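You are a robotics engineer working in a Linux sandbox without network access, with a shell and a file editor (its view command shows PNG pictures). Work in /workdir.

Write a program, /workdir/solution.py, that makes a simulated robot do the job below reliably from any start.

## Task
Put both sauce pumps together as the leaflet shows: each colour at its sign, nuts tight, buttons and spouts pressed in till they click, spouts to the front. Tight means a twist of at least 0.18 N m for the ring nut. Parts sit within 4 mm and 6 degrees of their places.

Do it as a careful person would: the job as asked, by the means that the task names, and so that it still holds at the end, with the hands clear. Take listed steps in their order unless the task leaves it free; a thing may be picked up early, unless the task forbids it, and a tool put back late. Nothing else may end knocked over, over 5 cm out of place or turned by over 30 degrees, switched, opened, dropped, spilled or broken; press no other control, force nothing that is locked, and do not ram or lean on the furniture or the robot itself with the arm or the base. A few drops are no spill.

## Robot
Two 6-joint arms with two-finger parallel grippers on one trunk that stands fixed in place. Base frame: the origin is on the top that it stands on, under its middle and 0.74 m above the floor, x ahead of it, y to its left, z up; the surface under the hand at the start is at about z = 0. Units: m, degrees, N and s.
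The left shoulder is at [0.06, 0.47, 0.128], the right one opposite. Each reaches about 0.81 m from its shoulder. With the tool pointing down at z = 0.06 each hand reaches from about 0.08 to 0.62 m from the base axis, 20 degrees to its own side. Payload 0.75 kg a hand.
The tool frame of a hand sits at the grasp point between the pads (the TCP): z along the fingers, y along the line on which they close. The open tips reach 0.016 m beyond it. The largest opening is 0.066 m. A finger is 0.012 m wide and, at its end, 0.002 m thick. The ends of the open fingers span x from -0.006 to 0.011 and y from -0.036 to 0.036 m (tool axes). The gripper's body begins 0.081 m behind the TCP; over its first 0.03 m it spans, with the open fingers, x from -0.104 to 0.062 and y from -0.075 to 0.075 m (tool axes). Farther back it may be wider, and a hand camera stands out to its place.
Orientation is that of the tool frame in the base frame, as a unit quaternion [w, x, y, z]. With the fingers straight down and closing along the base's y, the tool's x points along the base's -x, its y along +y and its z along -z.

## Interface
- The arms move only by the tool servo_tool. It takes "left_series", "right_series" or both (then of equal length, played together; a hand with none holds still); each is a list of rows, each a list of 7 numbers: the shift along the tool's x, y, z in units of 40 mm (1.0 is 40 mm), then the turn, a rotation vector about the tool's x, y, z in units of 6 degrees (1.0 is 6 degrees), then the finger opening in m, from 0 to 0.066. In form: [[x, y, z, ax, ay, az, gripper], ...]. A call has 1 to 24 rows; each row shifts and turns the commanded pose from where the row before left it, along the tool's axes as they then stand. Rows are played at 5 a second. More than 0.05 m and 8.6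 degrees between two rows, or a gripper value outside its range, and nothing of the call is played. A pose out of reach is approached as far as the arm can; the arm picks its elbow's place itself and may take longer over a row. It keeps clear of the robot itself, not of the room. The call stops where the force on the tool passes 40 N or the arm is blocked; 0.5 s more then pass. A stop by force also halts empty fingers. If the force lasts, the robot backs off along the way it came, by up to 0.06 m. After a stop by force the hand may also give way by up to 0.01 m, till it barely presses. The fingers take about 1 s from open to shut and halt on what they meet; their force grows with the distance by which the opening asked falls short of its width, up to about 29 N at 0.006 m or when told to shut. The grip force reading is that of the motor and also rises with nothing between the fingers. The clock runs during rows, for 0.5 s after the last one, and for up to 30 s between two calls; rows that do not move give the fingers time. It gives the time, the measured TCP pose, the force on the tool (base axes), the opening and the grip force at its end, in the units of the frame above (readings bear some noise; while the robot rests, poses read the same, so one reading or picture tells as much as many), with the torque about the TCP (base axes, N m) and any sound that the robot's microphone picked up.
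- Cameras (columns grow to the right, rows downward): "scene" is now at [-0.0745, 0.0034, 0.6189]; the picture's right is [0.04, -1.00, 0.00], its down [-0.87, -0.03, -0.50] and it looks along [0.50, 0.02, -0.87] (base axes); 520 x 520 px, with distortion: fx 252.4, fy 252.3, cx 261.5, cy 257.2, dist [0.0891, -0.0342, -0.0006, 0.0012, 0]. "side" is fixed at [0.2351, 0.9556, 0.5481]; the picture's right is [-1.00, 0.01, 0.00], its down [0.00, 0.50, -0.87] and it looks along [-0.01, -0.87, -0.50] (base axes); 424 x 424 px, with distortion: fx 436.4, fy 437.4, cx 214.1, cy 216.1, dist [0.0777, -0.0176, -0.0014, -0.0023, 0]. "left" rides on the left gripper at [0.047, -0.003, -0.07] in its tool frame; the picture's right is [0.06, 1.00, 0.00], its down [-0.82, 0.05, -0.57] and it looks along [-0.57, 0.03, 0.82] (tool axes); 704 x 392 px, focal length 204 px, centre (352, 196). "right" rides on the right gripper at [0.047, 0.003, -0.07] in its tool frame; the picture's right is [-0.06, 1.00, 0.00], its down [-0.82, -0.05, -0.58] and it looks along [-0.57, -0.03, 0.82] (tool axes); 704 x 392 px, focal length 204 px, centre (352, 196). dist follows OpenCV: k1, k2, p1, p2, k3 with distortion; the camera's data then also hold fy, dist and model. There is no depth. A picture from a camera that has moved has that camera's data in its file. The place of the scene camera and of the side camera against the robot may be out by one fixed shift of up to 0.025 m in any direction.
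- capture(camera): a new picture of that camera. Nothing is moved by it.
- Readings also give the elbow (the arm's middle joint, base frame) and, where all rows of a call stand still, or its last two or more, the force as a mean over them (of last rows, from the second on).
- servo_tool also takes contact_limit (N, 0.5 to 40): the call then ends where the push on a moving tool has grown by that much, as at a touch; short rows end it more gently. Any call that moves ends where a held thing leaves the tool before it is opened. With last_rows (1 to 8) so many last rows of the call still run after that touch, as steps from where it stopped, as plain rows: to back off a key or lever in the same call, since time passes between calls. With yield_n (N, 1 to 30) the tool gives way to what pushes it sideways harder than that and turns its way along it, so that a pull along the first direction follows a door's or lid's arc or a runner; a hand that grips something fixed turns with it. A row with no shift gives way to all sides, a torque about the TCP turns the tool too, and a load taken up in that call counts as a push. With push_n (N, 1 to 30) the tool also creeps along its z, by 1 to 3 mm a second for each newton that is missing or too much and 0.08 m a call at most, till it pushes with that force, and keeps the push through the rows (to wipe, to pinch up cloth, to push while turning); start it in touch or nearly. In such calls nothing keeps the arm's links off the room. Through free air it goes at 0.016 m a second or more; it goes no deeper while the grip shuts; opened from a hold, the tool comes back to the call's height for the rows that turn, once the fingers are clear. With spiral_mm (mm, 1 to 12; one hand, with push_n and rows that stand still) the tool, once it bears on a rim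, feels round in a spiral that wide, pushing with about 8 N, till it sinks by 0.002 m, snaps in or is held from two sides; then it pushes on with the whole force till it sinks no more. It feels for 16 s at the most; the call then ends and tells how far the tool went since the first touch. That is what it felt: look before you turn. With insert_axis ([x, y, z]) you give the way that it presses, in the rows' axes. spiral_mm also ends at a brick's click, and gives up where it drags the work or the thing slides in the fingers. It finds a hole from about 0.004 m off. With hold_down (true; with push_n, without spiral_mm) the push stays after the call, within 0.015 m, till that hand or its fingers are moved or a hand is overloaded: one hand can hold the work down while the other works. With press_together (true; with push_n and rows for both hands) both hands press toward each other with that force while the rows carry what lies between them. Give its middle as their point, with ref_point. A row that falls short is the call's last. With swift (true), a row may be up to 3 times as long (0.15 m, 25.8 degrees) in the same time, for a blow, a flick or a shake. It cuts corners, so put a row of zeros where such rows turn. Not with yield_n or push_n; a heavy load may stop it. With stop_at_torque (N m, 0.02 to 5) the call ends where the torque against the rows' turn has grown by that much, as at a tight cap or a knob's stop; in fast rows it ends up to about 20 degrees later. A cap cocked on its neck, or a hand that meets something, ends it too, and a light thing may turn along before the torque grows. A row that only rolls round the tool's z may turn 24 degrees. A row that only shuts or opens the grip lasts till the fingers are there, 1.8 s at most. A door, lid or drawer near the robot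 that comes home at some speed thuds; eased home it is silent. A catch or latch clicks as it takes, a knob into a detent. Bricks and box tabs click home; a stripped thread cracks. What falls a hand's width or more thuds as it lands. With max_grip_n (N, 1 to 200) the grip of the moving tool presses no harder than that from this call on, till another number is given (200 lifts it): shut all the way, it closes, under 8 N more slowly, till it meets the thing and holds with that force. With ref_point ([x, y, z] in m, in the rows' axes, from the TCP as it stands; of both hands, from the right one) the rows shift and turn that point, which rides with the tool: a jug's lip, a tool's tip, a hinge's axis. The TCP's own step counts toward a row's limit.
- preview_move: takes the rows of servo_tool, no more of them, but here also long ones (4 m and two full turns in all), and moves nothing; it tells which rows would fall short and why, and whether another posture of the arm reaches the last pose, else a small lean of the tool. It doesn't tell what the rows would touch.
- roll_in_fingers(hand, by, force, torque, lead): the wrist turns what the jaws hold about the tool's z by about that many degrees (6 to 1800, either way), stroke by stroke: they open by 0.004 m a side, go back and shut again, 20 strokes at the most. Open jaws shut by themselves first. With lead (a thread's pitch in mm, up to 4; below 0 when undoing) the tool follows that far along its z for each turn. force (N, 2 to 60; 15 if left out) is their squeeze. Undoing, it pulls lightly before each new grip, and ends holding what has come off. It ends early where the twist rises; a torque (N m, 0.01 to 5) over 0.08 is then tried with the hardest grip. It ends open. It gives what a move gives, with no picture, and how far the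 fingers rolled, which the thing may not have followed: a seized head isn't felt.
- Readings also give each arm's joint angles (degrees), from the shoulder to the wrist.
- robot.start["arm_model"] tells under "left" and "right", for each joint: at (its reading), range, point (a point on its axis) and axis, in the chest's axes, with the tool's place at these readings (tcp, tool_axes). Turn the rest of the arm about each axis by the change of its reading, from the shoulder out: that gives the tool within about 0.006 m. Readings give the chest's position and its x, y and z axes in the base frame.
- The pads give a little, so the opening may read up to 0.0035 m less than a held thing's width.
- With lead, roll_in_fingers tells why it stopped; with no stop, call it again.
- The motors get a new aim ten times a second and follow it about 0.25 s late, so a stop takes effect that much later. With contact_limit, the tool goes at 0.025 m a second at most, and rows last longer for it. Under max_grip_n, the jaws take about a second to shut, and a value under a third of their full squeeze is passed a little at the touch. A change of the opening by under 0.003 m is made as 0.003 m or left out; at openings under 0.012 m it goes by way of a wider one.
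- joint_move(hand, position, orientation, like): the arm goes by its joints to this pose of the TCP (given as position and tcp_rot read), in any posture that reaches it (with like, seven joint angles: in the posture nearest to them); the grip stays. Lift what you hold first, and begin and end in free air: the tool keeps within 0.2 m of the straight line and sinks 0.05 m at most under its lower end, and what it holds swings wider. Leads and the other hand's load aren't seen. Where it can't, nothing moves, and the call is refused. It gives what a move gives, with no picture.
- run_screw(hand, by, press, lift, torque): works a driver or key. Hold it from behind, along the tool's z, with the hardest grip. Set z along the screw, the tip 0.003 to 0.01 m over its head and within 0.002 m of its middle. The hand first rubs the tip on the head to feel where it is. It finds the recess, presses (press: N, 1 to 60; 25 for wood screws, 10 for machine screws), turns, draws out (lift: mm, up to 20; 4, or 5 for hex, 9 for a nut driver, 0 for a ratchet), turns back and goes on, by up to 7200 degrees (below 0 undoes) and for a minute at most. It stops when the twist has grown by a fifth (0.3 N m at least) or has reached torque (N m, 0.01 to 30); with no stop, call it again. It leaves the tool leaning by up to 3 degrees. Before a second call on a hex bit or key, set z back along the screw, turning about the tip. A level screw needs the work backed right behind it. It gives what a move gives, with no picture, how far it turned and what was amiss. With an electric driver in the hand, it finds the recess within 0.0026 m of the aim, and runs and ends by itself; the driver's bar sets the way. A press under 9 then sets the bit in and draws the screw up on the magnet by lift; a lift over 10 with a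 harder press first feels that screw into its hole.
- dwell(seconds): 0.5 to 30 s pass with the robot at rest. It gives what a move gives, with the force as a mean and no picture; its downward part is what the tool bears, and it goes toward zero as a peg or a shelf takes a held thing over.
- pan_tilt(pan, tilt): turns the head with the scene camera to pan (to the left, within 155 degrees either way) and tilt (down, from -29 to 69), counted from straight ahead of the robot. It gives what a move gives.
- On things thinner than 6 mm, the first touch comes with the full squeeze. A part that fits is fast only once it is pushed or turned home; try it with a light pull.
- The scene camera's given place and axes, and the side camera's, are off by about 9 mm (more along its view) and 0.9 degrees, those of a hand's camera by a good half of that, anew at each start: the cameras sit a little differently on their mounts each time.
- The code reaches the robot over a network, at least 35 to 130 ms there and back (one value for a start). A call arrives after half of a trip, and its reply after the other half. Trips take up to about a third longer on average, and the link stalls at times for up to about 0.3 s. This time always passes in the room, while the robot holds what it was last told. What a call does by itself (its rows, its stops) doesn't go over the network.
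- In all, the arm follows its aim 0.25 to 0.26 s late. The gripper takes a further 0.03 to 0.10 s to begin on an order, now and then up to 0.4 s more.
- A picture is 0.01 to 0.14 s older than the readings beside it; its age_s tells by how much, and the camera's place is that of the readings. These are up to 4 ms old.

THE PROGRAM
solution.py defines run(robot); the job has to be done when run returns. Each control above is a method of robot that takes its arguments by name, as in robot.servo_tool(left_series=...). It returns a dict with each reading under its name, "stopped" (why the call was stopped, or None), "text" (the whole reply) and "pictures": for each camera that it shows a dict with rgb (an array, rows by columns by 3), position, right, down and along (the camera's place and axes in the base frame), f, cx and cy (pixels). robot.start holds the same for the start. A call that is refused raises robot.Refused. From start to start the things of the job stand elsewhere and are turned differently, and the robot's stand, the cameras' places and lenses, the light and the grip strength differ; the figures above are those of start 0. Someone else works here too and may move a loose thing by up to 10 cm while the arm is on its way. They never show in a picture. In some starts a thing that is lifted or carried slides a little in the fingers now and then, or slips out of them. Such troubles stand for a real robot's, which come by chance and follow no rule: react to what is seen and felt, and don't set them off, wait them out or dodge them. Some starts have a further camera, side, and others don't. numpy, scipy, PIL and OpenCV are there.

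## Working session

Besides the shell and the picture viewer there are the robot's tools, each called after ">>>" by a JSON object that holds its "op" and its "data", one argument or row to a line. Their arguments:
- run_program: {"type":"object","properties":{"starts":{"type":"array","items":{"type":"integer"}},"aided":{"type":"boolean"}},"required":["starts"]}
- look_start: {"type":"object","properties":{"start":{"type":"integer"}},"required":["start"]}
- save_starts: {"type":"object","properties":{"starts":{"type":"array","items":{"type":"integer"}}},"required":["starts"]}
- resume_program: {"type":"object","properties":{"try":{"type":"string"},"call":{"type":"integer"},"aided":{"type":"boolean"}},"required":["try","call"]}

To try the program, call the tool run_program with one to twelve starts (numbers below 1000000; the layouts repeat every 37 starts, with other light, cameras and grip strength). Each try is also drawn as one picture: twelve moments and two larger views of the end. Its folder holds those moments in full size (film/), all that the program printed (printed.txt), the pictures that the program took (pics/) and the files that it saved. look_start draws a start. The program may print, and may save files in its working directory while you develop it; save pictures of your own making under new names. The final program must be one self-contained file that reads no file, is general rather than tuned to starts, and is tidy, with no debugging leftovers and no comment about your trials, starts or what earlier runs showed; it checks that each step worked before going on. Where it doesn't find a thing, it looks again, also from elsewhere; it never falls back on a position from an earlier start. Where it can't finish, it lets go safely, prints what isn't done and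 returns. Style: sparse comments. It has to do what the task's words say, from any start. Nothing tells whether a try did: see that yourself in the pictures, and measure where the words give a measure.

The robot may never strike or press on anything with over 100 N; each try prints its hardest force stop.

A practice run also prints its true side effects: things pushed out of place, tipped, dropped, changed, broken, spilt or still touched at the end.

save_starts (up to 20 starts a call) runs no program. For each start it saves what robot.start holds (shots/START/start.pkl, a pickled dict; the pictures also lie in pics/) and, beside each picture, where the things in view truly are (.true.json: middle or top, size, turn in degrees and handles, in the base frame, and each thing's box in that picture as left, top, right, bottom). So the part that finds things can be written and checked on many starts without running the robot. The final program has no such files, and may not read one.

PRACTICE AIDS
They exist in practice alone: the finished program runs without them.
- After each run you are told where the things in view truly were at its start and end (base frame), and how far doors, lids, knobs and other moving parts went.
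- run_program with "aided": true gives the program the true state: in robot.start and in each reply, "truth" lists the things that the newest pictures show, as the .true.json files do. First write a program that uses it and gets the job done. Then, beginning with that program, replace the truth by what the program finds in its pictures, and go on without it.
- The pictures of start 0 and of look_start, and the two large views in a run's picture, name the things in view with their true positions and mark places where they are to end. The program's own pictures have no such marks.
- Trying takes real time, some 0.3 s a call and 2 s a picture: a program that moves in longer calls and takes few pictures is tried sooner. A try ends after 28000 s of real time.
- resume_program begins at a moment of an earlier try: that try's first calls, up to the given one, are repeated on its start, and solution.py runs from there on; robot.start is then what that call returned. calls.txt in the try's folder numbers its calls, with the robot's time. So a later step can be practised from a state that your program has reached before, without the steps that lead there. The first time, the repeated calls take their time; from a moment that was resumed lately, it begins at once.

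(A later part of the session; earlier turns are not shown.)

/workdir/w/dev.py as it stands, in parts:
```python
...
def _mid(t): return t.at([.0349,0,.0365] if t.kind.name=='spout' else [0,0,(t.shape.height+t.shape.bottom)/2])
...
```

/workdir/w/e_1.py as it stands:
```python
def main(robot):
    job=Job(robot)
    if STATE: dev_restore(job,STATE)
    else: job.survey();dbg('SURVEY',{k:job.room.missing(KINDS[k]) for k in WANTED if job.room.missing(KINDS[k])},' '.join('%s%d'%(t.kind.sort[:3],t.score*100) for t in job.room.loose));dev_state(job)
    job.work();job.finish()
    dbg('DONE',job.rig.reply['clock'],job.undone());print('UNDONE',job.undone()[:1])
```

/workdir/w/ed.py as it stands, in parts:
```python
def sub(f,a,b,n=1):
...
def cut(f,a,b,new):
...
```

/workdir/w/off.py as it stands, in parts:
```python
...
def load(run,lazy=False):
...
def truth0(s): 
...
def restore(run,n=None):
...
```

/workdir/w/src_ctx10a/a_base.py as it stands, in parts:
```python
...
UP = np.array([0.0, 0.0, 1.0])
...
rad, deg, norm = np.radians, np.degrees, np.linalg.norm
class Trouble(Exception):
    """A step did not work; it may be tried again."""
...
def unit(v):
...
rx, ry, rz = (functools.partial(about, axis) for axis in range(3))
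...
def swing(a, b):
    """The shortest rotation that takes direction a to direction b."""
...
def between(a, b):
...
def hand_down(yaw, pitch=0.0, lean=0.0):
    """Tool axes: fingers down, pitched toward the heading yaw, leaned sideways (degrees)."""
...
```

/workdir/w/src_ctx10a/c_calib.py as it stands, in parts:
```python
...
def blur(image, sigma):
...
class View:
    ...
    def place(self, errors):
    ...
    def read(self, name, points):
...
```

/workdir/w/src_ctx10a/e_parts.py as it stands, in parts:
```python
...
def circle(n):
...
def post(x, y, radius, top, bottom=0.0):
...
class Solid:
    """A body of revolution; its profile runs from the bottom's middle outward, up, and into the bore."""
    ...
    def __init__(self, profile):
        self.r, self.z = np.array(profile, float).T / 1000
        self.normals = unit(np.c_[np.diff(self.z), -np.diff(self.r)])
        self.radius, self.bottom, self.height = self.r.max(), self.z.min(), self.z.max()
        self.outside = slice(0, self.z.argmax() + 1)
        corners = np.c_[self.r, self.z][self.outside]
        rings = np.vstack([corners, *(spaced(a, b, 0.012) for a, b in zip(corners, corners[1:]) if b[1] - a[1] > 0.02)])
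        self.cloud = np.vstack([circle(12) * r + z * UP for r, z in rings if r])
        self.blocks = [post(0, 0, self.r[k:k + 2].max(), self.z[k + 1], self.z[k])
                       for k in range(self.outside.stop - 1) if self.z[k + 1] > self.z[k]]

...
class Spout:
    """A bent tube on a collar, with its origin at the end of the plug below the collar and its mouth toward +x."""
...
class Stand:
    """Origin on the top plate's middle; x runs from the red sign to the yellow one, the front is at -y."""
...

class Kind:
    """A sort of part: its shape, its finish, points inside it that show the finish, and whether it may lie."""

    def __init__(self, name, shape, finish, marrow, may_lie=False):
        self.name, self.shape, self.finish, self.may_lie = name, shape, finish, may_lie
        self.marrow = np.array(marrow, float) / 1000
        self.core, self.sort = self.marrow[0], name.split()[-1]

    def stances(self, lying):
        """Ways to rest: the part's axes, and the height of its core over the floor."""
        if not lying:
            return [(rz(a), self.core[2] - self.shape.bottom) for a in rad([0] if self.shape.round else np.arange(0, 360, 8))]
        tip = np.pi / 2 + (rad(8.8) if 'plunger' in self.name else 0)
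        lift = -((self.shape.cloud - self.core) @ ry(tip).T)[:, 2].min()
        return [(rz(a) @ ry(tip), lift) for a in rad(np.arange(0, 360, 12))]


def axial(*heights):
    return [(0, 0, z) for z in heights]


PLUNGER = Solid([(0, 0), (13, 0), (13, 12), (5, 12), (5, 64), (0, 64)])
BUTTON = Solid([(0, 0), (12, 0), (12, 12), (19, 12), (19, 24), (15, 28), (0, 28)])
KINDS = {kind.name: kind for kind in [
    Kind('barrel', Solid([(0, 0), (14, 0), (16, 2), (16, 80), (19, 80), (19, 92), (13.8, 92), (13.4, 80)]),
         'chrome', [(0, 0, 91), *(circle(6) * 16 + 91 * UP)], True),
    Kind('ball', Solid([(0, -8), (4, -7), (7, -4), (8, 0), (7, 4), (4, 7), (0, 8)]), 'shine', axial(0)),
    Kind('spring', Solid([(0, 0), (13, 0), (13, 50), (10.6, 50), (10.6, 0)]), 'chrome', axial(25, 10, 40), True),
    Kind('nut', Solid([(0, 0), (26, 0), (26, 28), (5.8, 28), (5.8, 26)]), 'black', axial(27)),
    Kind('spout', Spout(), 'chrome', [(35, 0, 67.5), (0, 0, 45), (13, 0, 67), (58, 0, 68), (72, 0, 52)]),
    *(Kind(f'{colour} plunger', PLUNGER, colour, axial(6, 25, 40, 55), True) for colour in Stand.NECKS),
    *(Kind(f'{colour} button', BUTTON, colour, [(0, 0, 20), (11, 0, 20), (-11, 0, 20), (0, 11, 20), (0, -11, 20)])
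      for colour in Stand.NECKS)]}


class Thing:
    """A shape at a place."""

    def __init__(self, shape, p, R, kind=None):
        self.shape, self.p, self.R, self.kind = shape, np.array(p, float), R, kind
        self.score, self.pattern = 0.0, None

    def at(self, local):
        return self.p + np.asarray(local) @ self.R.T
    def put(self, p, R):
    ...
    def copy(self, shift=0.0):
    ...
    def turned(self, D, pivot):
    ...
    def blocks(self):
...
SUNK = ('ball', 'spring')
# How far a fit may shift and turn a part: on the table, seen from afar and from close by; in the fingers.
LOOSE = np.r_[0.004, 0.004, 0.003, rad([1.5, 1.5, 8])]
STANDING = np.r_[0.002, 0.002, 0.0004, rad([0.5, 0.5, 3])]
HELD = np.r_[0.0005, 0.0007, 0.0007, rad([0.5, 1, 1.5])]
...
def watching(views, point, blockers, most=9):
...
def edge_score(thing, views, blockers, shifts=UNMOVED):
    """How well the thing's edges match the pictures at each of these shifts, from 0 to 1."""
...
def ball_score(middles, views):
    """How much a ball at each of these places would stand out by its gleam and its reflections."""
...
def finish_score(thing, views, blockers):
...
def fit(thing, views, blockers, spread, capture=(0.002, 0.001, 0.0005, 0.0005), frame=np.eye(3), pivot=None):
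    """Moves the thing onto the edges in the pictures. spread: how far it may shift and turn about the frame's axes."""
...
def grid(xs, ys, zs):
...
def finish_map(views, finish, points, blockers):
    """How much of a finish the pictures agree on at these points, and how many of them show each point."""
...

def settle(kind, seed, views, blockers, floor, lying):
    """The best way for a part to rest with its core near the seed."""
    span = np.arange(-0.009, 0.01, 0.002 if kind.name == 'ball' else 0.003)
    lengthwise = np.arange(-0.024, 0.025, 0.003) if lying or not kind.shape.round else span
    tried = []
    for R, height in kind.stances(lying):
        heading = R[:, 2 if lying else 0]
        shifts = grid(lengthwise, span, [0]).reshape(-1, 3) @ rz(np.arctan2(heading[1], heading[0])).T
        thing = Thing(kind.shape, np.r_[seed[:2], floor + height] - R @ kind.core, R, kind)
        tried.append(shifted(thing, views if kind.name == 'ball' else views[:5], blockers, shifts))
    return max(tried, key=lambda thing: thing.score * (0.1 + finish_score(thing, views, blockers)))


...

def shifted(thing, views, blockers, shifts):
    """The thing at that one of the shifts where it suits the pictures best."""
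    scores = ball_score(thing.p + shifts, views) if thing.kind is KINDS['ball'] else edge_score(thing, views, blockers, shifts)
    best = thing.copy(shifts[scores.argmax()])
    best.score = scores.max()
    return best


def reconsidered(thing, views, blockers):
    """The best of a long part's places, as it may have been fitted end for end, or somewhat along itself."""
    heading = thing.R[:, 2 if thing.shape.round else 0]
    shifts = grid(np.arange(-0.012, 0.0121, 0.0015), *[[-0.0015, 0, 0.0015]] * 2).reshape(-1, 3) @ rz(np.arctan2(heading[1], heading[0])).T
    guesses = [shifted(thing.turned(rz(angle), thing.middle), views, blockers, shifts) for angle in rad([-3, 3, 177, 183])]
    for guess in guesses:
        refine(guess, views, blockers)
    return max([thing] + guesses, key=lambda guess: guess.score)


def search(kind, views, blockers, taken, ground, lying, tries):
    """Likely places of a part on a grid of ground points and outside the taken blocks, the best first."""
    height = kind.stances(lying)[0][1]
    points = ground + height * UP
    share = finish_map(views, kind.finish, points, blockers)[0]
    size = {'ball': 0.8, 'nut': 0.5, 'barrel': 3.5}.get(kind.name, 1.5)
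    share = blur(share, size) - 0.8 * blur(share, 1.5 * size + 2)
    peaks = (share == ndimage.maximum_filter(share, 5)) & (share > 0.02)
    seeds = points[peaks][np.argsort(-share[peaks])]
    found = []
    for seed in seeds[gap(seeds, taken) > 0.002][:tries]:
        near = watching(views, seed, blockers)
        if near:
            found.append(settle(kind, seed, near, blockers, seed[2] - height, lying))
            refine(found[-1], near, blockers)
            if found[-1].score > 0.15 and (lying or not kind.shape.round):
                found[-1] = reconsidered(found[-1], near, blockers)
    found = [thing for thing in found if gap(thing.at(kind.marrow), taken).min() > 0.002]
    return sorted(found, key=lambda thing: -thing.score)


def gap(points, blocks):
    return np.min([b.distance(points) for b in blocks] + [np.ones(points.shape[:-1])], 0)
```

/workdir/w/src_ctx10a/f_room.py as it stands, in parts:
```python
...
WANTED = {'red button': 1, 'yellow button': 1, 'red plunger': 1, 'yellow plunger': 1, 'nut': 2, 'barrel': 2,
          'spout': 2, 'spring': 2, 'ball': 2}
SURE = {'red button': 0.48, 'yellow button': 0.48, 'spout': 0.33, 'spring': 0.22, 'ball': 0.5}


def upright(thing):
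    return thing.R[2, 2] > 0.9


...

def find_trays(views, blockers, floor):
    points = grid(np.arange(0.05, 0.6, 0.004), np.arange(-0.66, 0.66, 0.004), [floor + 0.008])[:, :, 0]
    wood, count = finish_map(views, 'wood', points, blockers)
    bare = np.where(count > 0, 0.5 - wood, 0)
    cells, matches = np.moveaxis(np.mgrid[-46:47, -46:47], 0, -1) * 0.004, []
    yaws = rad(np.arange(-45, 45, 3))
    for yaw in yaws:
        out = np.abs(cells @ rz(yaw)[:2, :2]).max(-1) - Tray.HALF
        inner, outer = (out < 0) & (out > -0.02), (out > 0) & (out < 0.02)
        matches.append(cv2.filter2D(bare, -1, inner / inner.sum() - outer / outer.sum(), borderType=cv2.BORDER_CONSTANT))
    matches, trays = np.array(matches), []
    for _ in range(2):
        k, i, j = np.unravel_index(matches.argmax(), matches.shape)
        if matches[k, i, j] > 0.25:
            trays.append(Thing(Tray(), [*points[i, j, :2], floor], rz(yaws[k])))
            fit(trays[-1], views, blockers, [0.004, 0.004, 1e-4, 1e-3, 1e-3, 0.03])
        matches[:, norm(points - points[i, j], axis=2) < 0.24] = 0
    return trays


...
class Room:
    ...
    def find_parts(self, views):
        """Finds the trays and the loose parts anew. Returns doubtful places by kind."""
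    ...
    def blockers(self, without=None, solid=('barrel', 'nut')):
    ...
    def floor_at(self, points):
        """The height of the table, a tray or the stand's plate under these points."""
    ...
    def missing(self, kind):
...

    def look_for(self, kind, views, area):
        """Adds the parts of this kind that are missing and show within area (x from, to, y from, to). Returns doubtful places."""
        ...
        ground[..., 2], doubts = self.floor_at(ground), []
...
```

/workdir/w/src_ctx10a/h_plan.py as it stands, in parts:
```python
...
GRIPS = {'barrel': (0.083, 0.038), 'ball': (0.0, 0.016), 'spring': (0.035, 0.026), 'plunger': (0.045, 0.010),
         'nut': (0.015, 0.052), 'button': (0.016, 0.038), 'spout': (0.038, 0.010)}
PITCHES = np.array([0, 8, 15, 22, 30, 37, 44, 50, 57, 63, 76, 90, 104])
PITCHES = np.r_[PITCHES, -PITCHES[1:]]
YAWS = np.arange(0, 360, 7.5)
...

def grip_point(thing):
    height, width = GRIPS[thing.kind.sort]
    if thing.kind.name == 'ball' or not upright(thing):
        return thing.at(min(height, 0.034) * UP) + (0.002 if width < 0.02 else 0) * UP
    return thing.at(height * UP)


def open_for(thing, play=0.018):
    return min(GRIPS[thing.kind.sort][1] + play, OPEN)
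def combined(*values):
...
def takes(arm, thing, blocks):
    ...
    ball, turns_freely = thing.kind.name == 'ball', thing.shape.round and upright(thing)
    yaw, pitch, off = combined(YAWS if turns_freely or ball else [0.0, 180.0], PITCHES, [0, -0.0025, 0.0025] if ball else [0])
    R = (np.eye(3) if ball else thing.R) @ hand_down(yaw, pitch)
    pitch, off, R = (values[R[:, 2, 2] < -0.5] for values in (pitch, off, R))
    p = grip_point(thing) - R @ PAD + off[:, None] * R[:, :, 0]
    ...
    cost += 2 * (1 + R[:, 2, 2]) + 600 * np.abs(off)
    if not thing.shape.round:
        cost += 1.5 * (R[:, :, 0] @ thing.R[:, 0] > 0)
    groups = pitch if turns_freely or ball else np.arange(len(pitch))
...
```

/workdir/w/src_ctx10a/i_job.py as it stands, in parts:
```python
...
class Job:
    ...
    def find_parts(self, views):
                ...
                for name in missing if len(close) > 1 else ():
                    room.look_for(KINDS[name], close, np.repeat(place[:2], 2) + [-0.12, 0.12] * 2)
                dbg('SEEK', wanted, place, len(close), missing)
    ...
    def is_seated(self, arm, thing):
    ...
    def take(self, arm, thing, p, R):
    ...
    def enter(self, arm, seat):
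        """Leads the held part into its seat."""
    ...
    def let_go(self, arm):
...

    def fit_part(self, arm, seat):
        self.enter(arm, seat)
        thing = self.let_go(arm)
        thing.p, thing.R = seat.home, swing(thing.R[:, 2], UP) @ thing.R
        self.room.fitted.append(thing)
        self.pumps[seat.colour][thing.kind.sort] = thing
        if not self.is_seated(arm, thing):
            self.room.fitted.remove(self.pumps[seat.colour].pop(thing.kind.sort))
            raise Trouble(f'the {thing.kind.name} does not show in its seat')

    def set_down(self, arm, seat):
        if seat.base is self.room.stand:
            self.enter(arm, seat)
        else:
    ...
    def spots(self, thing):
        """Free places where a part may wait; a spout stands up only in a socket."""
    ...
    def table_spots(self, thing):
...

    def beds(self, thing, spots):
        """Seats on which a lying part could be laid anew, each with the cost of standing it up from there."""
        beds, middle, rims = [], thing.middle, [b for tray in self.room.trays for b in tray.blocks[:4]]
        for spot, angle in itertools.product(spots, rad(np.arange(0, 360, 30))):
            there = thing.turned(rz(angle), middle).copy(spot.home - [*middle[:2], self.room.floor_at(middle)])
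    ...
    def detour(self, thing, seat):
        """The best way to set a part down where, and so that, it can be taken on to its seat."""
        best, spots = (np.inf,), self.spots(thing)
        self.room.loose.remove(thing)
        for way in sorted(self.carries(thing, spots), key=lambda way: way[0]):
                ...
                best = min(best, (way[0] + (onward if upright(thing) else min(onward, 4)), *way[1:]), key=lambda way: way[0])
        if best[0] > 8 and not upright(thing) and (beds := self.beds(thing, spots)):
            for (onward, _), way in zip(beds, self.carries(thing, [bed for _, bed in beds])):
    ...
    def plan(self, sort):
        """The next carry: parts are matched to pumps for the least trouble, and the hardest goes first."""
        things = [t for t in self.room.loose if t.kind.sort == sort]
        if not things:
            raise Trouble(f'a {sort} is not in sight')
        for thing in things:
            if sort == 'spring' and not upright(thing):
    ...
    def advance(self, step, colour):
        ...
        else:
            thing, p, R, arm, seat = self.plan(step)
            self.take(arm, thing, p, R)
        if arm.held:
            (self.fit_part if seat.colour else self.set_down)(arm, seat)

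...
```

View /workdir/w/a.png

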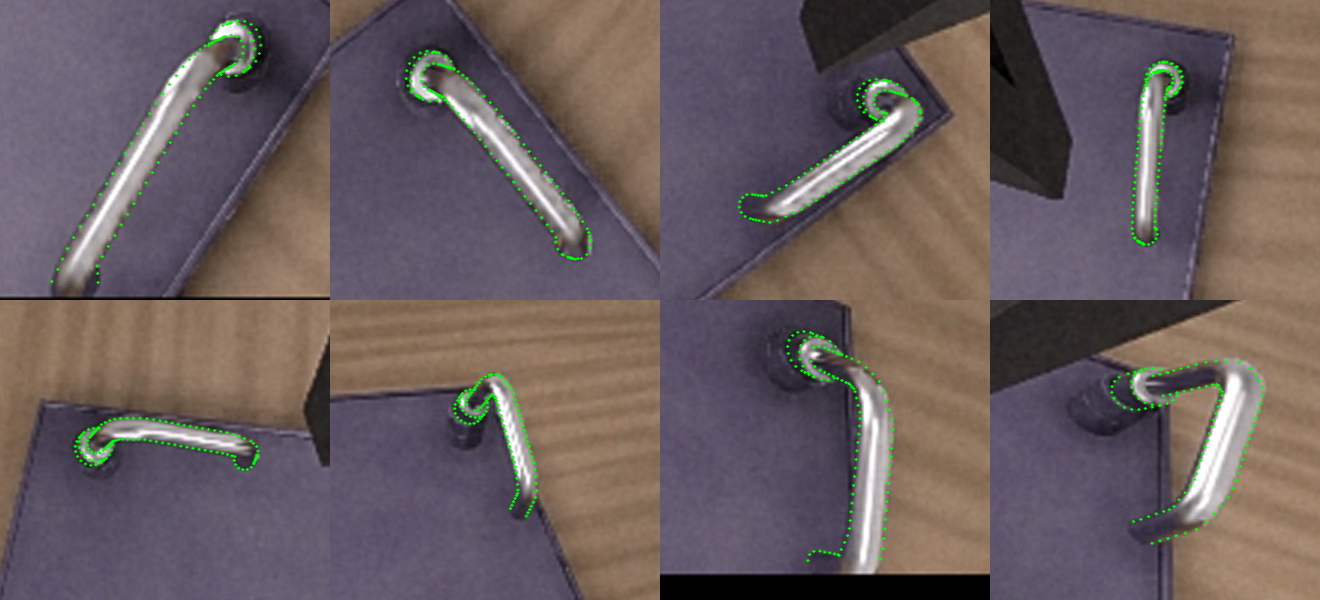

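```bash
cd /workdir; export OMP_NUM_THREADS=1; python3 - <<'X'
exec(open('w/off.py').read())
for s in range(37):
    o=[(t['name'],t['tilt'],t['centre']) for t in truth0(s) if t['tilt']>2 and t['name'] not in('valve ball',) and ('pump' in t['name'] or 'plunger' in t['name'] or t['name'] in('spout','ring nut'))]
    if o: print(s,o)
X
ls runs | grep -E "start(29)"
```

```text
2 [('pump spring', 90, [0.379, 0.094, 0.013])]
4 [('red plunger', 99, [0.364, -0.44, 0.01])]
14 [('pump spring', 90, [0.179, 0.374, 0.013])]
15 [('yellow plunger', 99, [0.151, 0.288, 0.01])]
19 [('red plunger', 99, [0.534, -0.343, 0.01])]
26 [('yellow plunger', 99, [0.156, 0.243, 0.01])]
28 [('red plunger', 99, [0.405, -0.504, 0.01])]
29 [('yellow plunger', 9, [0.243, 0.382, 0.041])]
30 [('red plunger', 99, [0.519, -0.151, 0.01])]
31 [('red plunger', 99, [0.522, -0.524, 0.01])]
009_start29
```

```bash
cd /workdir; export OMP_NUM_THREADS=1; python3 - <<'X'
exec(open('/workdir/w/ed.py').read())
f='e_parts.py'
sub(f,"self.cloud = np.vstack([circle(12) * r + z * UP for r, z in rings if r])","self.cloud = np.vstack([circle(12 if r else 1) * r + z * UP for r, z in rings])")
sub(f,"self.radius, self.bottom, self.height = self.r.max(), self.z.min(), self.z.max()","self.bottom, self.height = self.z.min(), self.z.max()")
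cut(f,"class Kind:","def axial",'''# A stance is the direction in a part that points down, and how far the part is off the floor.
UPRIGHT, ON_SIDE = ((0, 0, -1), 0), ((1, 0, 0), 0)


class Kind:
    """A sort of part: its shape, its finish, points inside it that show the finish, and its stances other than upright."""

    def __init__(self, name, shape, finish, marrow, *stances):
        self.name, self.shape, self.finish, self.stances = name, shape, finish, stances
        self.marrow = np.array(marrow, float) / 1000
        self.core, self.sort = self.marrow[0], name.split()[-1]

    def resting(self, stance):
        """The part's axes for each heading, and the height of its core over the floor."""
        R = swing(unit(stance[0]), -UP)
        step = 8 if not self.shape.round else 360 if stance is UPRIGHT else 12
        return rz(rad(np.arange(0, 360, step))) @ R, stance[1] - ((self.shape.cloud - self.core) @ R[2]).min()


''')
cut(f,"KINDS = {kind.name","class Thing:",'''KINDS = {kind.name: kind for kind in [
    Kind('barrel', Solid([(0, 0), (14, 0), (16, 2), (16, 80), (19, 80), (19, 92), (13.8, 92), (13.4, 80)]),
         'chrome', [(0, 0, 91), *(circle(6) * 16 + 91 * UP)], ((1, 0, -0.038), 0)),
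    Kind('ball', Solid([(0, -8), (4, -7), (7, -4), (8, 0), (7, 4), (4, 7), (0, 8)]), 'shine', axial(0)),
    Kind('spring', Solid([(0, 0), (13, 0), (13, 50), (10.6, 50), (10.6, 0)]), 'chrome', axial(25, 10, 40), ON_SIDE),
    Kind('nut', Solid([(0, 0), (26, 0), (26, 28), (5.8, 28), (5.8, 26)]), 'black', axial(27), ON_SIDE),
    Kind('spout', Spout(), 'chrome', [(35, 0, 67.5), (0, 0, 45), (13, 0, 67), (58, 0, 68), (72, 0, 52)],
         ((0.49, 0, -1), 0.012), ((0.23, 0, -1), 0.007), ((0.03, 1, 0.08), 0), ((0.03, -1, 0.08), 0)),
    *(Kind(f'{colour} plunger', PLUNGER, colour, axial(6, 25, 40, 55), ((1, 0, 0.155), 0)) for colour in Stand.NECKS),
    *(Kind(f'{colour} button', BUTTON, colour, [(0, 0, 20), *(circle(4) * 11 + 20 * UP)], ON_SIDE) for colour in Stand.NECKS)]}


''')
sub(f,"LOOSE = np.r_[0.004, 0.004, 0.003, rad([1.5, 1.5, 8])]\n","ASKEW = np.r_[0.004, 0.004, 0.004, rad([6, 6, 8])]\nLOOSE = np.r_[0.004, 0.004, 0.003, rad([1.5, 1.5, 8])]\n")
sub(f,"# How far a fit may shift and turn a part: on the table, seen from afar and from close by; in the fingers.","# How far a fit may shift and turn a part: leaning; on the table, seen from afar and from close by; in the fingers.")
cut(f,"def settle(","def shifted(",'''def settle(kind, seed, views, blockers, stance):
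    """The best way for a part to rest with its core near the seed."""
    span = np.arange(-0.009, 0.01, 0.002 if kind.name == 'ball' else 0.003)
    headings, tried = kind.resting(stance)[0], []
    for R in headings:
        shifts = lengthwise(kind, R, np.arange(-0.024, 0.025, 0.003) if len(headings) > 1 else span, span, [0])
        thing = Thing(kind.shape, seed - R @ kind.core, R, kind)
        tried.append(shifted(thing, views if kind.name == 'ball' else views[:5], blockers, shifts))
    return max(tried, key=lambda thing: thing.score * (0.1 + finish_score(thing, views, blockers)))


def lengthwise(kind, R, *spans):
    heading = R[:, 2 if kind.shape.round else 0]
    return grid(*spans).reshape(-1, 3) @ rz(np.arctan2(heading[1], heading[0])).T


def refined(thing, views, blockers, spread=LOOSE):
    thing = thing.copy()
    if thing.kind.name == 'ball':
        shifts = grid(*[np.arange(-0.002, 0.0021, 0.0005)] * 2, [-0.001, 0, 0.001]).reshape(-1, 3)
        scores = ball_score(thing.p + shifts, views)
        thing.p, thing.score = thing.p + shifts[scores > scores.max() - 0.03].mean(0), scores.max()
    else:
        fit(thing, views, blockers, spread, (0.003, 0.002) * (spread is ASKEW) + (0.002, 0.001, 0.0005, 0.0005))
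        thing.score = edge_score(thing, views, blockers)[0] * np.sqrt(finish_score(thing, views, blockers))
    return thing


''')
cut(f,"def reconsidered(","def gap(",'''def reconsidered(thing, views, blockers):
    """The best of a part's places, as it may lean, or have been fitted end for end or somewhat along itself."""
    if not (thing.shape.round and upright(thing)):
        shifts = lengthwise(thing.kind, thing.R, np.arange(-0.012, 0.0121, 0.0015), *[[-0.0015, 0, 0.0015]] * 2)
        guesses = [shifted(thing.turned(rz(angle), thing.middle), views, blockers, shifts) for angle in rad([-3, 3, 177, 183])]
        thing = max([thing] + [refined(guess, views, blockers) for guess in guesses], key=lambda guess: guess.score)
    leaning = refined(thing, views, blockers, ASKEW)
    leaning.score -= 0.05
    return max(thing, leaning, key=lambda guess: guess.score)


def search(kind, views, blockers, taken, ground, stance, tries):
    """Likely places of a part on a grid of ground points and outside the taken blocks."""
    points = ground + kind.resting(stance)[1] * UP
    share = finish_map(views, kind.finish, points, blockers)[0]
    size = {'ball': 0.8, 'nut': 0.5, 'barrel': 3.5}.get(kind.name, 1.5)
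    share = blur(share, size) - 0.8 * blur(share, 1.5 * size + 2)
    peaks = (share == ndimage.maximum_filter(share, 5)) & (share > 0.02)
    seeds = points[peaks][np.argsort(-share[peaks])]
    found = []
    for seed in seeds[gap(seeds, taken) > 0.002][:tries]:
        near = watching(views, seed, blockers)
        if near:
            thing = refined(settle(kind, seed, near, blockers, stance), near, blockers)
            found.append(reconsidered(thing, near, blockers) if thing.score > 0.15 else thing)
    return [thing for thing in found if gap(thing.at(kind.marrow), taken).min() > 0.002]


def upright(thing):
    return thing.R[2, 2] > 0.7


''')
f='f_room.py'
cut(f,"def upright(thing)","def find_trays","")
sub(f,"SURE = {'red button': 0.48, 'yellow button': 0.48, 'spout': 0.33, 'spring': 0.22, 'ball': 0.5}","SURE = {'button': 0.48, 'plunger': 0.31, 'nut': 0.31, 'barrel': 0.31, 'spout': 0.33, 'spring': 0.22, 'ball': 0.5}")
cut(f,"    def look_for(",None,'''    def look_for(self, kind, views, area, rigour=1.0):
        """Adds the parts of this kind that are missing and show within area (x from, to, y from, to). Returns doubtful places."""
        ground = grid(np.arange(*area[:2], 0.004), np.arange(*area[2:], 0.004), [0.0])[:, :, 0]
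        ground[..., 2], doubts = self.floor_at(ground), []
        for stance, tries, margin in [(UPRIGHT, 6, 1.3), *((stance, 8, 1.3) for stance in kind.stances), (UPRIGHT, 30, rigour)]:
            if self.missing(kind) > 0:
                taken = self.fixed + [b for t in [self.stand] + self.loose + self.fitted for b in t.blocks]
                taken += self.cloth * (kind.finish == 'yellow') + self.holders * (kind.name != 'spout')
                taken += [post(*p[:2], 0.008, 0.2) for name, p in self.vacant if name == kind.name]
                found, doubts = doubts + search(kind, views, self.blockers(), taken, ground, stance, tries), []
                for thing in sorted(found, key=lambda thing: -thing.score):
                    if gap(thing.at(kind.marrow), [b for t in self.loose for b in t.blocks]).min() > 0.002:
                        (self.loose if thing.score > margin * SURE[kind.sort] and self.missing(kind) > 0 else doubts).append(thing)
        if kind.name == 'spout':
            self.holders += [post(*t.p[:2], 0.012, self.floor + 0.03) for t in self.loose if t.kind is kind and t.R[2, 2] > 0.99]
        places = [thing.at(kind.core) for thing in doubts]
        return [place for k, place in enumerate(places) if all(norm(place - other) > 0.04 for other in places[:k])]


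''')
f='h_plan.py'
cut(f,"def grip_point","def open_for",'''def grip_point(thing):
    height, width = GRIPS[thing.kind.sort]
    if width < 0.03 and (thing.kind.name == 'ball' or not upright(thing)):
        return thing.at(min(height, 0.034) * UP) + (0.002 if width < 0.02 else 0) * UP
    return thing.at(height * UP)


''')
sub(f,"""    yaw, pitch, off = combined(YAWS if turns_freely or ball else [0.0, 180.0], PITCHES, [0, -0.0025, 0.0025] if ball else [0])
    R = (np.eye(3) if ball else thing.R) @ hand_down(yaw, pitch)
""","""    flat = not thing.shape.round and not upright(thing)
    yaws = YAWS if turns_freely or ball else 90 * flat + np.array([0.0, 180.0])
    yaw, pitch, off = combined(yaws, PITCHES[np.abs(PITCHES) >= 44 * flat], [0, -0.0025, 0.0025] if ball else [0])
    R = (np.eye(3) if ball else thing.R) @ hand_down(yaw, pitch)
""")
sub(f,"""    if not thing.shape.round:
        cost += 1.5""","""    if not thing.shape.round and not flat:
        cost += 1.5""")
f='i_job.py'
sub(f,"""                    room.look_for(KINDS[name], close, np.repeat(place[:2], 2) + [-0.12, 0.12] * 2)""",
"""                    rigour = (0.7 if name == 'ball' else 1) * 0.93 ** self.failures
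                    room.look_for(KINDS[name], close, np.repeat(place[:2], 2) + [-0.12, 0.12] * 2, rigour)""")
sub(f,"(beds := self.beds(thing, spots))","(beds := self.beds(thing))")
sub(f,"def beds(self, thing, spots):","def beds(self, thing):")
sub(f,"itertools.product(spots, rad(np.arange(0, 360, 30)))","itertools.product(self.table_spots(thing), rad(np.arange(0, 360, 30)))")
sub(f,"""        best, spots = (np.inf,), self.spots(thing)
""","""        best, spots = (np.inf,), self.spots(thing)
""")
cut(f,"    def fit_part(","    def set_down(",'''    def fit_part(self, arm, seat):
        self.enter(arm, seat)
        thing = self.let_go(arm)
        self.confirm(arm, thing.put(seat.home, swing(thing.R[:, 2], UP) @ thing.R), seat.colour)

    def confirm(self, arm, thing, colour):
        self.room.fitted.append(thing)
        self.pumps[colour][thing.kind.sort] = thing
        if not self.is_seated(arm, thing):
            self.room.fitted.remove(self.pumps[colour].pop(thing.kind.sort))
            raise Trouble(f'the {thing.kind.name} does not show in its seat')

''')
sub(f,"""        if not things:
            raise Trouble(f'a {sort} is not in sight')
""","")
sub(f,"""        else:
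            thing, p, R, arm, seat = self.plan(step)
            self.take(arm, thing, p, R)
""","""        elif any(thing.kind.sort == step for thing in self.room.loose):
            thing, p, R, arm, seat = self.plan(step)
            self.take(arm, thing, p, R)
        else:
            # A part that is nowhere else may be in its seat.
            kind, seat = KINDS.get(step) or KINDS[f'{colour} {step}'], self.seat(step, colour)
            return self.confirm(self.arms[int(seat.home[1] < 0)], Thing(kind.shape, seat.home, seat.axes[0], kind), colour)
""")
X
grep -n "\.radius" src/*.py | head -20; grep -n "may_lie\|sure(\|refine(" src/*.py
ls -d runs/0{28,29,30,32}_* | tr '\n' ' '; (time python3 w/t26.py 032_start24 032_start35 009_start29) 2>&1 | cut -c1-260
```

```text
src/e_parts.py:88:        self.cloud = np.vstack([np.zeros(3), self.COLLAR.cloud, *(self.spine[::2] + d * self.radius for d in (*circle(4), UP, -UP))])
src/e_parts.py:89:        self.blocks = [Block((a + b) / 2, [self.radius, norm(b - a) / 2 + 0.002], swing(UP, unit(b - a))) for a, b in pieces]
src/e_parts.py:94:        by_tube = ((norm(np.cross(to, ray), axis=2) < 0.85 * self.radius) & (dot(to, ray) > self.radius)).any(1)
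src/e_parts.py:104:        points = self.spine[ball] + self.radius * out
src/e_parts.py:105:        clear = norm(np.cross(self.spine - points[:, None], unit(eye - points)[:, None]), axis=2).min(1) > 0.96 * self.radius
runs/028_start10 runs/028_start2 runs/028_start3 runs/028_start4 runs/028_start6 runs/028_start7 runs/029_start2 runs/029_start25 runs/030_start14 runs/030_start15 runs/030_start16 runs/030_start31 runs/030_start5 runs/030_start8 runs/030_start9 runs/032_start17 runs/032_start19 runs/032_start24 runs/032_start26 runs/032_start33 runs/032_start35 runs/032_start45 032_start24 2 but74 but73 plu61 plu61 nut57 nut47 bar65 bar57 spo51 spo49 spr46 spr43 bal75(!711,1) bal65 {} 16s
032_start35 2 but76 but72 plu53 plu62 nut64 nut50 bar62 bar57 spo51 spo49 spr45 spr44 bal73 {'ball': (1, [array([0.49, 0.3 , 0.01]), array([0.5 , 0.14, 0.01]), array([0.02, 0.62, 0.01])])} 18s
009_start29 2 but77 but71 plu52 plu39 nut64 nut48 bar59 bar57 spo48 spo47 spr43 spr42 bal59 {'ball': (1, [array([0.37, 0.28, 0.02]), array([0.03, 0.68, 0.01]), array([0.47, 0.27, 0.01])])} 27s

real	1m12.126s
user	1m11.002s
sys	0m0.735s
```

```bash
cd /workdir; export OMP_NUM_THREADS=1; (python3 w/t26.py 028_start10 028_start3 028_start4 028_start6 028_start7 029_start2 029_start25 030_start14 030_start15 030_start16 030_start31 030_start5 030_start9 032_start17 032_start19 032_start26 032_start33 032_start45 009_start21 009_start34 > w/reg.txt 2>&1 &) ; cat > w/t37.py <<'X'
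# look_around perception replay: run state from to
exec(open('w/off.py').read())
exec(open('/workdir/w/dev.py').read().split('#END_RESTORE')[1])
run,n,a,b=sys.argv[1],*map(int,sys.argv[2:5])
job=restore(run,n);rm=job.room
D,V=load(run,lazy=True)
def get(v):
    v=copy.copy(v);v.rgb=cv2.imread(v.file)[:,:,::-1].copy();v.place(job.arms[int(v.side<0)].errors);return v
VV=[get(v) for v in V if a<=v.call+D.get('base',0)<=b];print(len(VV))
t0=time.time();d=rm.find_parts(VV);print({k:(rm.missing(KINDS[k]),d[k][:3]) for k in WANTED if rm.missing(KINDS[k])},time.time()-t0)
for t in rm.loose: print(t.kind.name,t.p*1000,'mid',_mid(t)*1000,'tilt %.0f score %.2f'%(between(t.R[:,2],UP),t.score))
X
python3 w/t37.py 032_start24 580 590 663; python3 - <<'X'
exec(open('/workdir/w/off.py').read())
for s in (24,29): print([(t['name'],t['centre']) for t in truth0(s) if 'ball' in t['name']])
X
```

```text
32
{} 16.517077684402466
spout [416.22 212.03   7.18] mid [380.34 213.71  42.69] tilt 2 score 0.49
spout [ 407.14 -416.91   21.75] mid [ 360.07 -413.8    39.78] tilt 25 score 0.55
[('valve ball', [0.363, 0.285, 0.016])]
[('valve ball', [0.37, 0.28, 0.016]), ('valve ball', [0.434, -0.39, 0.008])]
```

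```bash
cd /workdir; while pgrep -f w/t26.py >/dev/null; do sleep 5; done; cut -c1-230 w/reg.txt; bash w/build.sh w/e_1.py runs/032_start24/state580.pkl
```

```text
028_start10 2 but74 but68 plu62 plu61 nut64 nut55 bar64 bar61 spo53 spo49 spr52 spr50 bal82 bal80 {} 16s
028_start3 2 but70 but74 plu60 plu59 nut60 nut57 bar67 bar54 spo53 spo45 spr46 spr38 bal83 bal67 {} 14s
028_start4 2 but67 but69 plu63 plu62 nut58 nut57 bar68 bar62 spo57 spo50 spr48 spr41 bal64 bal50 {} 20s
028_start6 2 but71 but72 plu62 plu62 nut53 nut49 bar63 bar61 spo53 spo44 spr49 spr38 bal76 bal73 {} 15s
028_start7 2 but69 but79 plu58 plu48 nut62 nut60 bar73 bar50 spo49 spo37 spr40 bal70 bal68 {'spring': (1, [array([ 0.21, -0.28,  0.03]), array([ 0.48, -0.55,  0.01]), array([ 0.3 , -0.44,  0.02])])} 72s
029_start2 2 but68 but76 plu60 plu54 nut55 nut51 bar72 bar65 spo54 spo44 spr53 spr25 bal83 bal53 {} 25s
029_start25 2 but69 but76 plu63 plu60 nut62 nut59 bar73 bar67 spo47 spo44 spr54 spr43 bal80 bal56 {} 17s
030_start14 2 but73 but73 plu58 plu61 nut60 nut52 bar66 bar59 spo53 spo45 spr45 spr34 bal72 {'ball': (1, [array([0.46, 0.28, 0.01]), array([0.01, 0.66, 0.01]), array([0.34, 0.16, 0.01])])} 21s
030_start15 2 but67 but75 plu64 plu57 nut60 nut49 bar68 bar60 spo52 spo47 spr51 spr41 bal79 bal71 {} 19s
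030_start16 2 but68 but79 plu62 plu62 nut53 nut52 bar66 bar54 spo51 spo43 spr47 spr39 bal77(!496,0) bal68 {} 16s
030_start31 2 but66 but75 plu63 plu62 nut61 nut55 bar71 bar57 spo52 spo39 spr50 spr34 bal79 bal50 {} 76s
030_start5 2 but68 but74 plu54 plu58 nut64 nut57 bar67 bar62 spo55 spo47 spr54 spr36 bal84 bal80 {} 17s
030_start9 2 but70 but74 plu56 plu60 nut58 nut45 bar66 bar58 spo48 spo42 spr43 spr40 bal76 bal66 {} 75s
032_start17 2 but77 but70 plu55 plu62 nut64 nut54 bar64 bar57 spo51 spo48 spr43 spr40 bal68 bal61 {} 19s
032_start19 2 but71 but78 plu53 plu61 nut57 nut47 bar65 bar45 spo54 spo47 spr52 spr42 bal82 bal57 {} 20s
032_start26 2 but72 but76 plu47 plu57 nut58 nut50 bar71 bar58 spo54 spo43 spr48 spr46 bal76 bal64 {} 19s
032_start33 2 but58 but76 plu58 plu45 nut62 nut47 bar64 bar52 spo55 spo45 spr50 spr39 bal80 bal76 {} 20s
032_start45 2 but69 but74 plu43 plu53 nut71 nut46 bar70 bar59 spo49 spo45 spr53 spr32 bal76 bal74 {} 15s
009_start21 2 but67 but75 plu54 plu45 nut62 nut48 bar69 bar62 spo54 spo43 spr53 spr37 bal83 bal69 {} 15s
009_start34 2 but64 but71 plu54 plu55 nut57 nut43 bar65 bar60 spo49 spo43 spr47 spr36 bal83 {'ball': (1, [array([0.22, 0.23, 0.02]), array([0.03, 0.67, 0.01]), array([0.3 , 0.31, 0.02])])} 17s
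```

>>> {"op": "resume_program", "data": {
  "try": "032_start24",
  "call": 580,
  "aided": true
}}

```text
start 24: the program ran to its end; ended at 1370 s after 156 calls; force stops 0; side effects: none; picture: runs/033_start24/film.png
truly, at the start (base frame, m): sauce stand middle [0.297, -0.027, 0.071], turned 92.0 degrees; pump barrel middle [0.371, 0.369, 0.054], turned 136.0 degrees; valve ball middle [0.363, 0.285, 0.016], turned 1.0 degrees; pump spring middle [0.207, 0.387, 0.025], turned 121.0 degrees; red plunger middle [0.375, -0.271, 0.04], turned -10.0 degrees; pump barrel middle [0.363, -0.342, 0.054], turned -85.0 degrees; pump spring middle [0.298, -0.369, 0.033], turned 131.0 degrees; yellow plunger middle [0.445, 0.302, 0.04], turned 12.0 degrees; ring nut middle [0.271, 0.388, 0.022], turned 0.0 degrees; red pump button middle [0.287, 0.302, 0.022], turned -90.0 degrees; spout middle [0.381, 0.216, 0.044], turned -90.0 degrees; ring nut middle [0.286, -0.242, 0.022], turned -127.0 degrees; yellow pump button middle [0.293, -0.314, 0.022], turned -97.0 degrees; spout middle [0.375, -0.411, 0.044], turned -97.0 degrees; grey parts tray middle [0.342, 0.304, 0.015], turned -90.0 degrees; purple parts tray middle [0.347, -0.319, 0.015], turned -97.0 degrees
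truly, at the end (base frame, m): sauce stand middle [0.297, -0.027, 0.071], turned 92.0 degrees; pump barrel middle [0.28, 0.033, 0.107], turned 62.0 degrees; valve ball middle [0.28, 0.033, 0.073], turned 16.0 degrees; pump spring middle [0.28, 0.033, 0.096], turned 2.0 degrees; red plunger middle [0.283, -0.088, 0.153], turned 12.0 degrees; pump barrel middle [0.283, -0.088, 0.107], turned -61.0 degrees; pump spring middle [0.283, -0.088, 0.096], turned 91.0 degrees; yellow plunger middle [0.28, 0.032, 0.153], turned -13.0 degrees; ring nut middle [0.28, 0.032, 0.143], turned -70.0 degrees; red pump button middle [0.283, -0.088, 0.188], turned -31.0 degrees; spout middle [0.372, 0.034, 0.162], turned 90.0 degrees; ring nut middle [0.284, -0.088, 0.143], turned -59.0 degrees; yellow pump button middle [0.28, 0.032, 0.188], turned -59.0 degrees; spout middle [0.376, -0.085, 0.162], turned 91.0 degrees; purple parts tray middle [0.347, -0.319, 0.015], turned -97.0 degrees; grey parts tray middle [0.342, 0.304, 0.015], turned -90.0 degrees
Trying again: the spout has left the fingers
UNDONE []
```

```bash
cd /workdir; bash w/build.sh w/e_1.py
```

```text
(no output)
```

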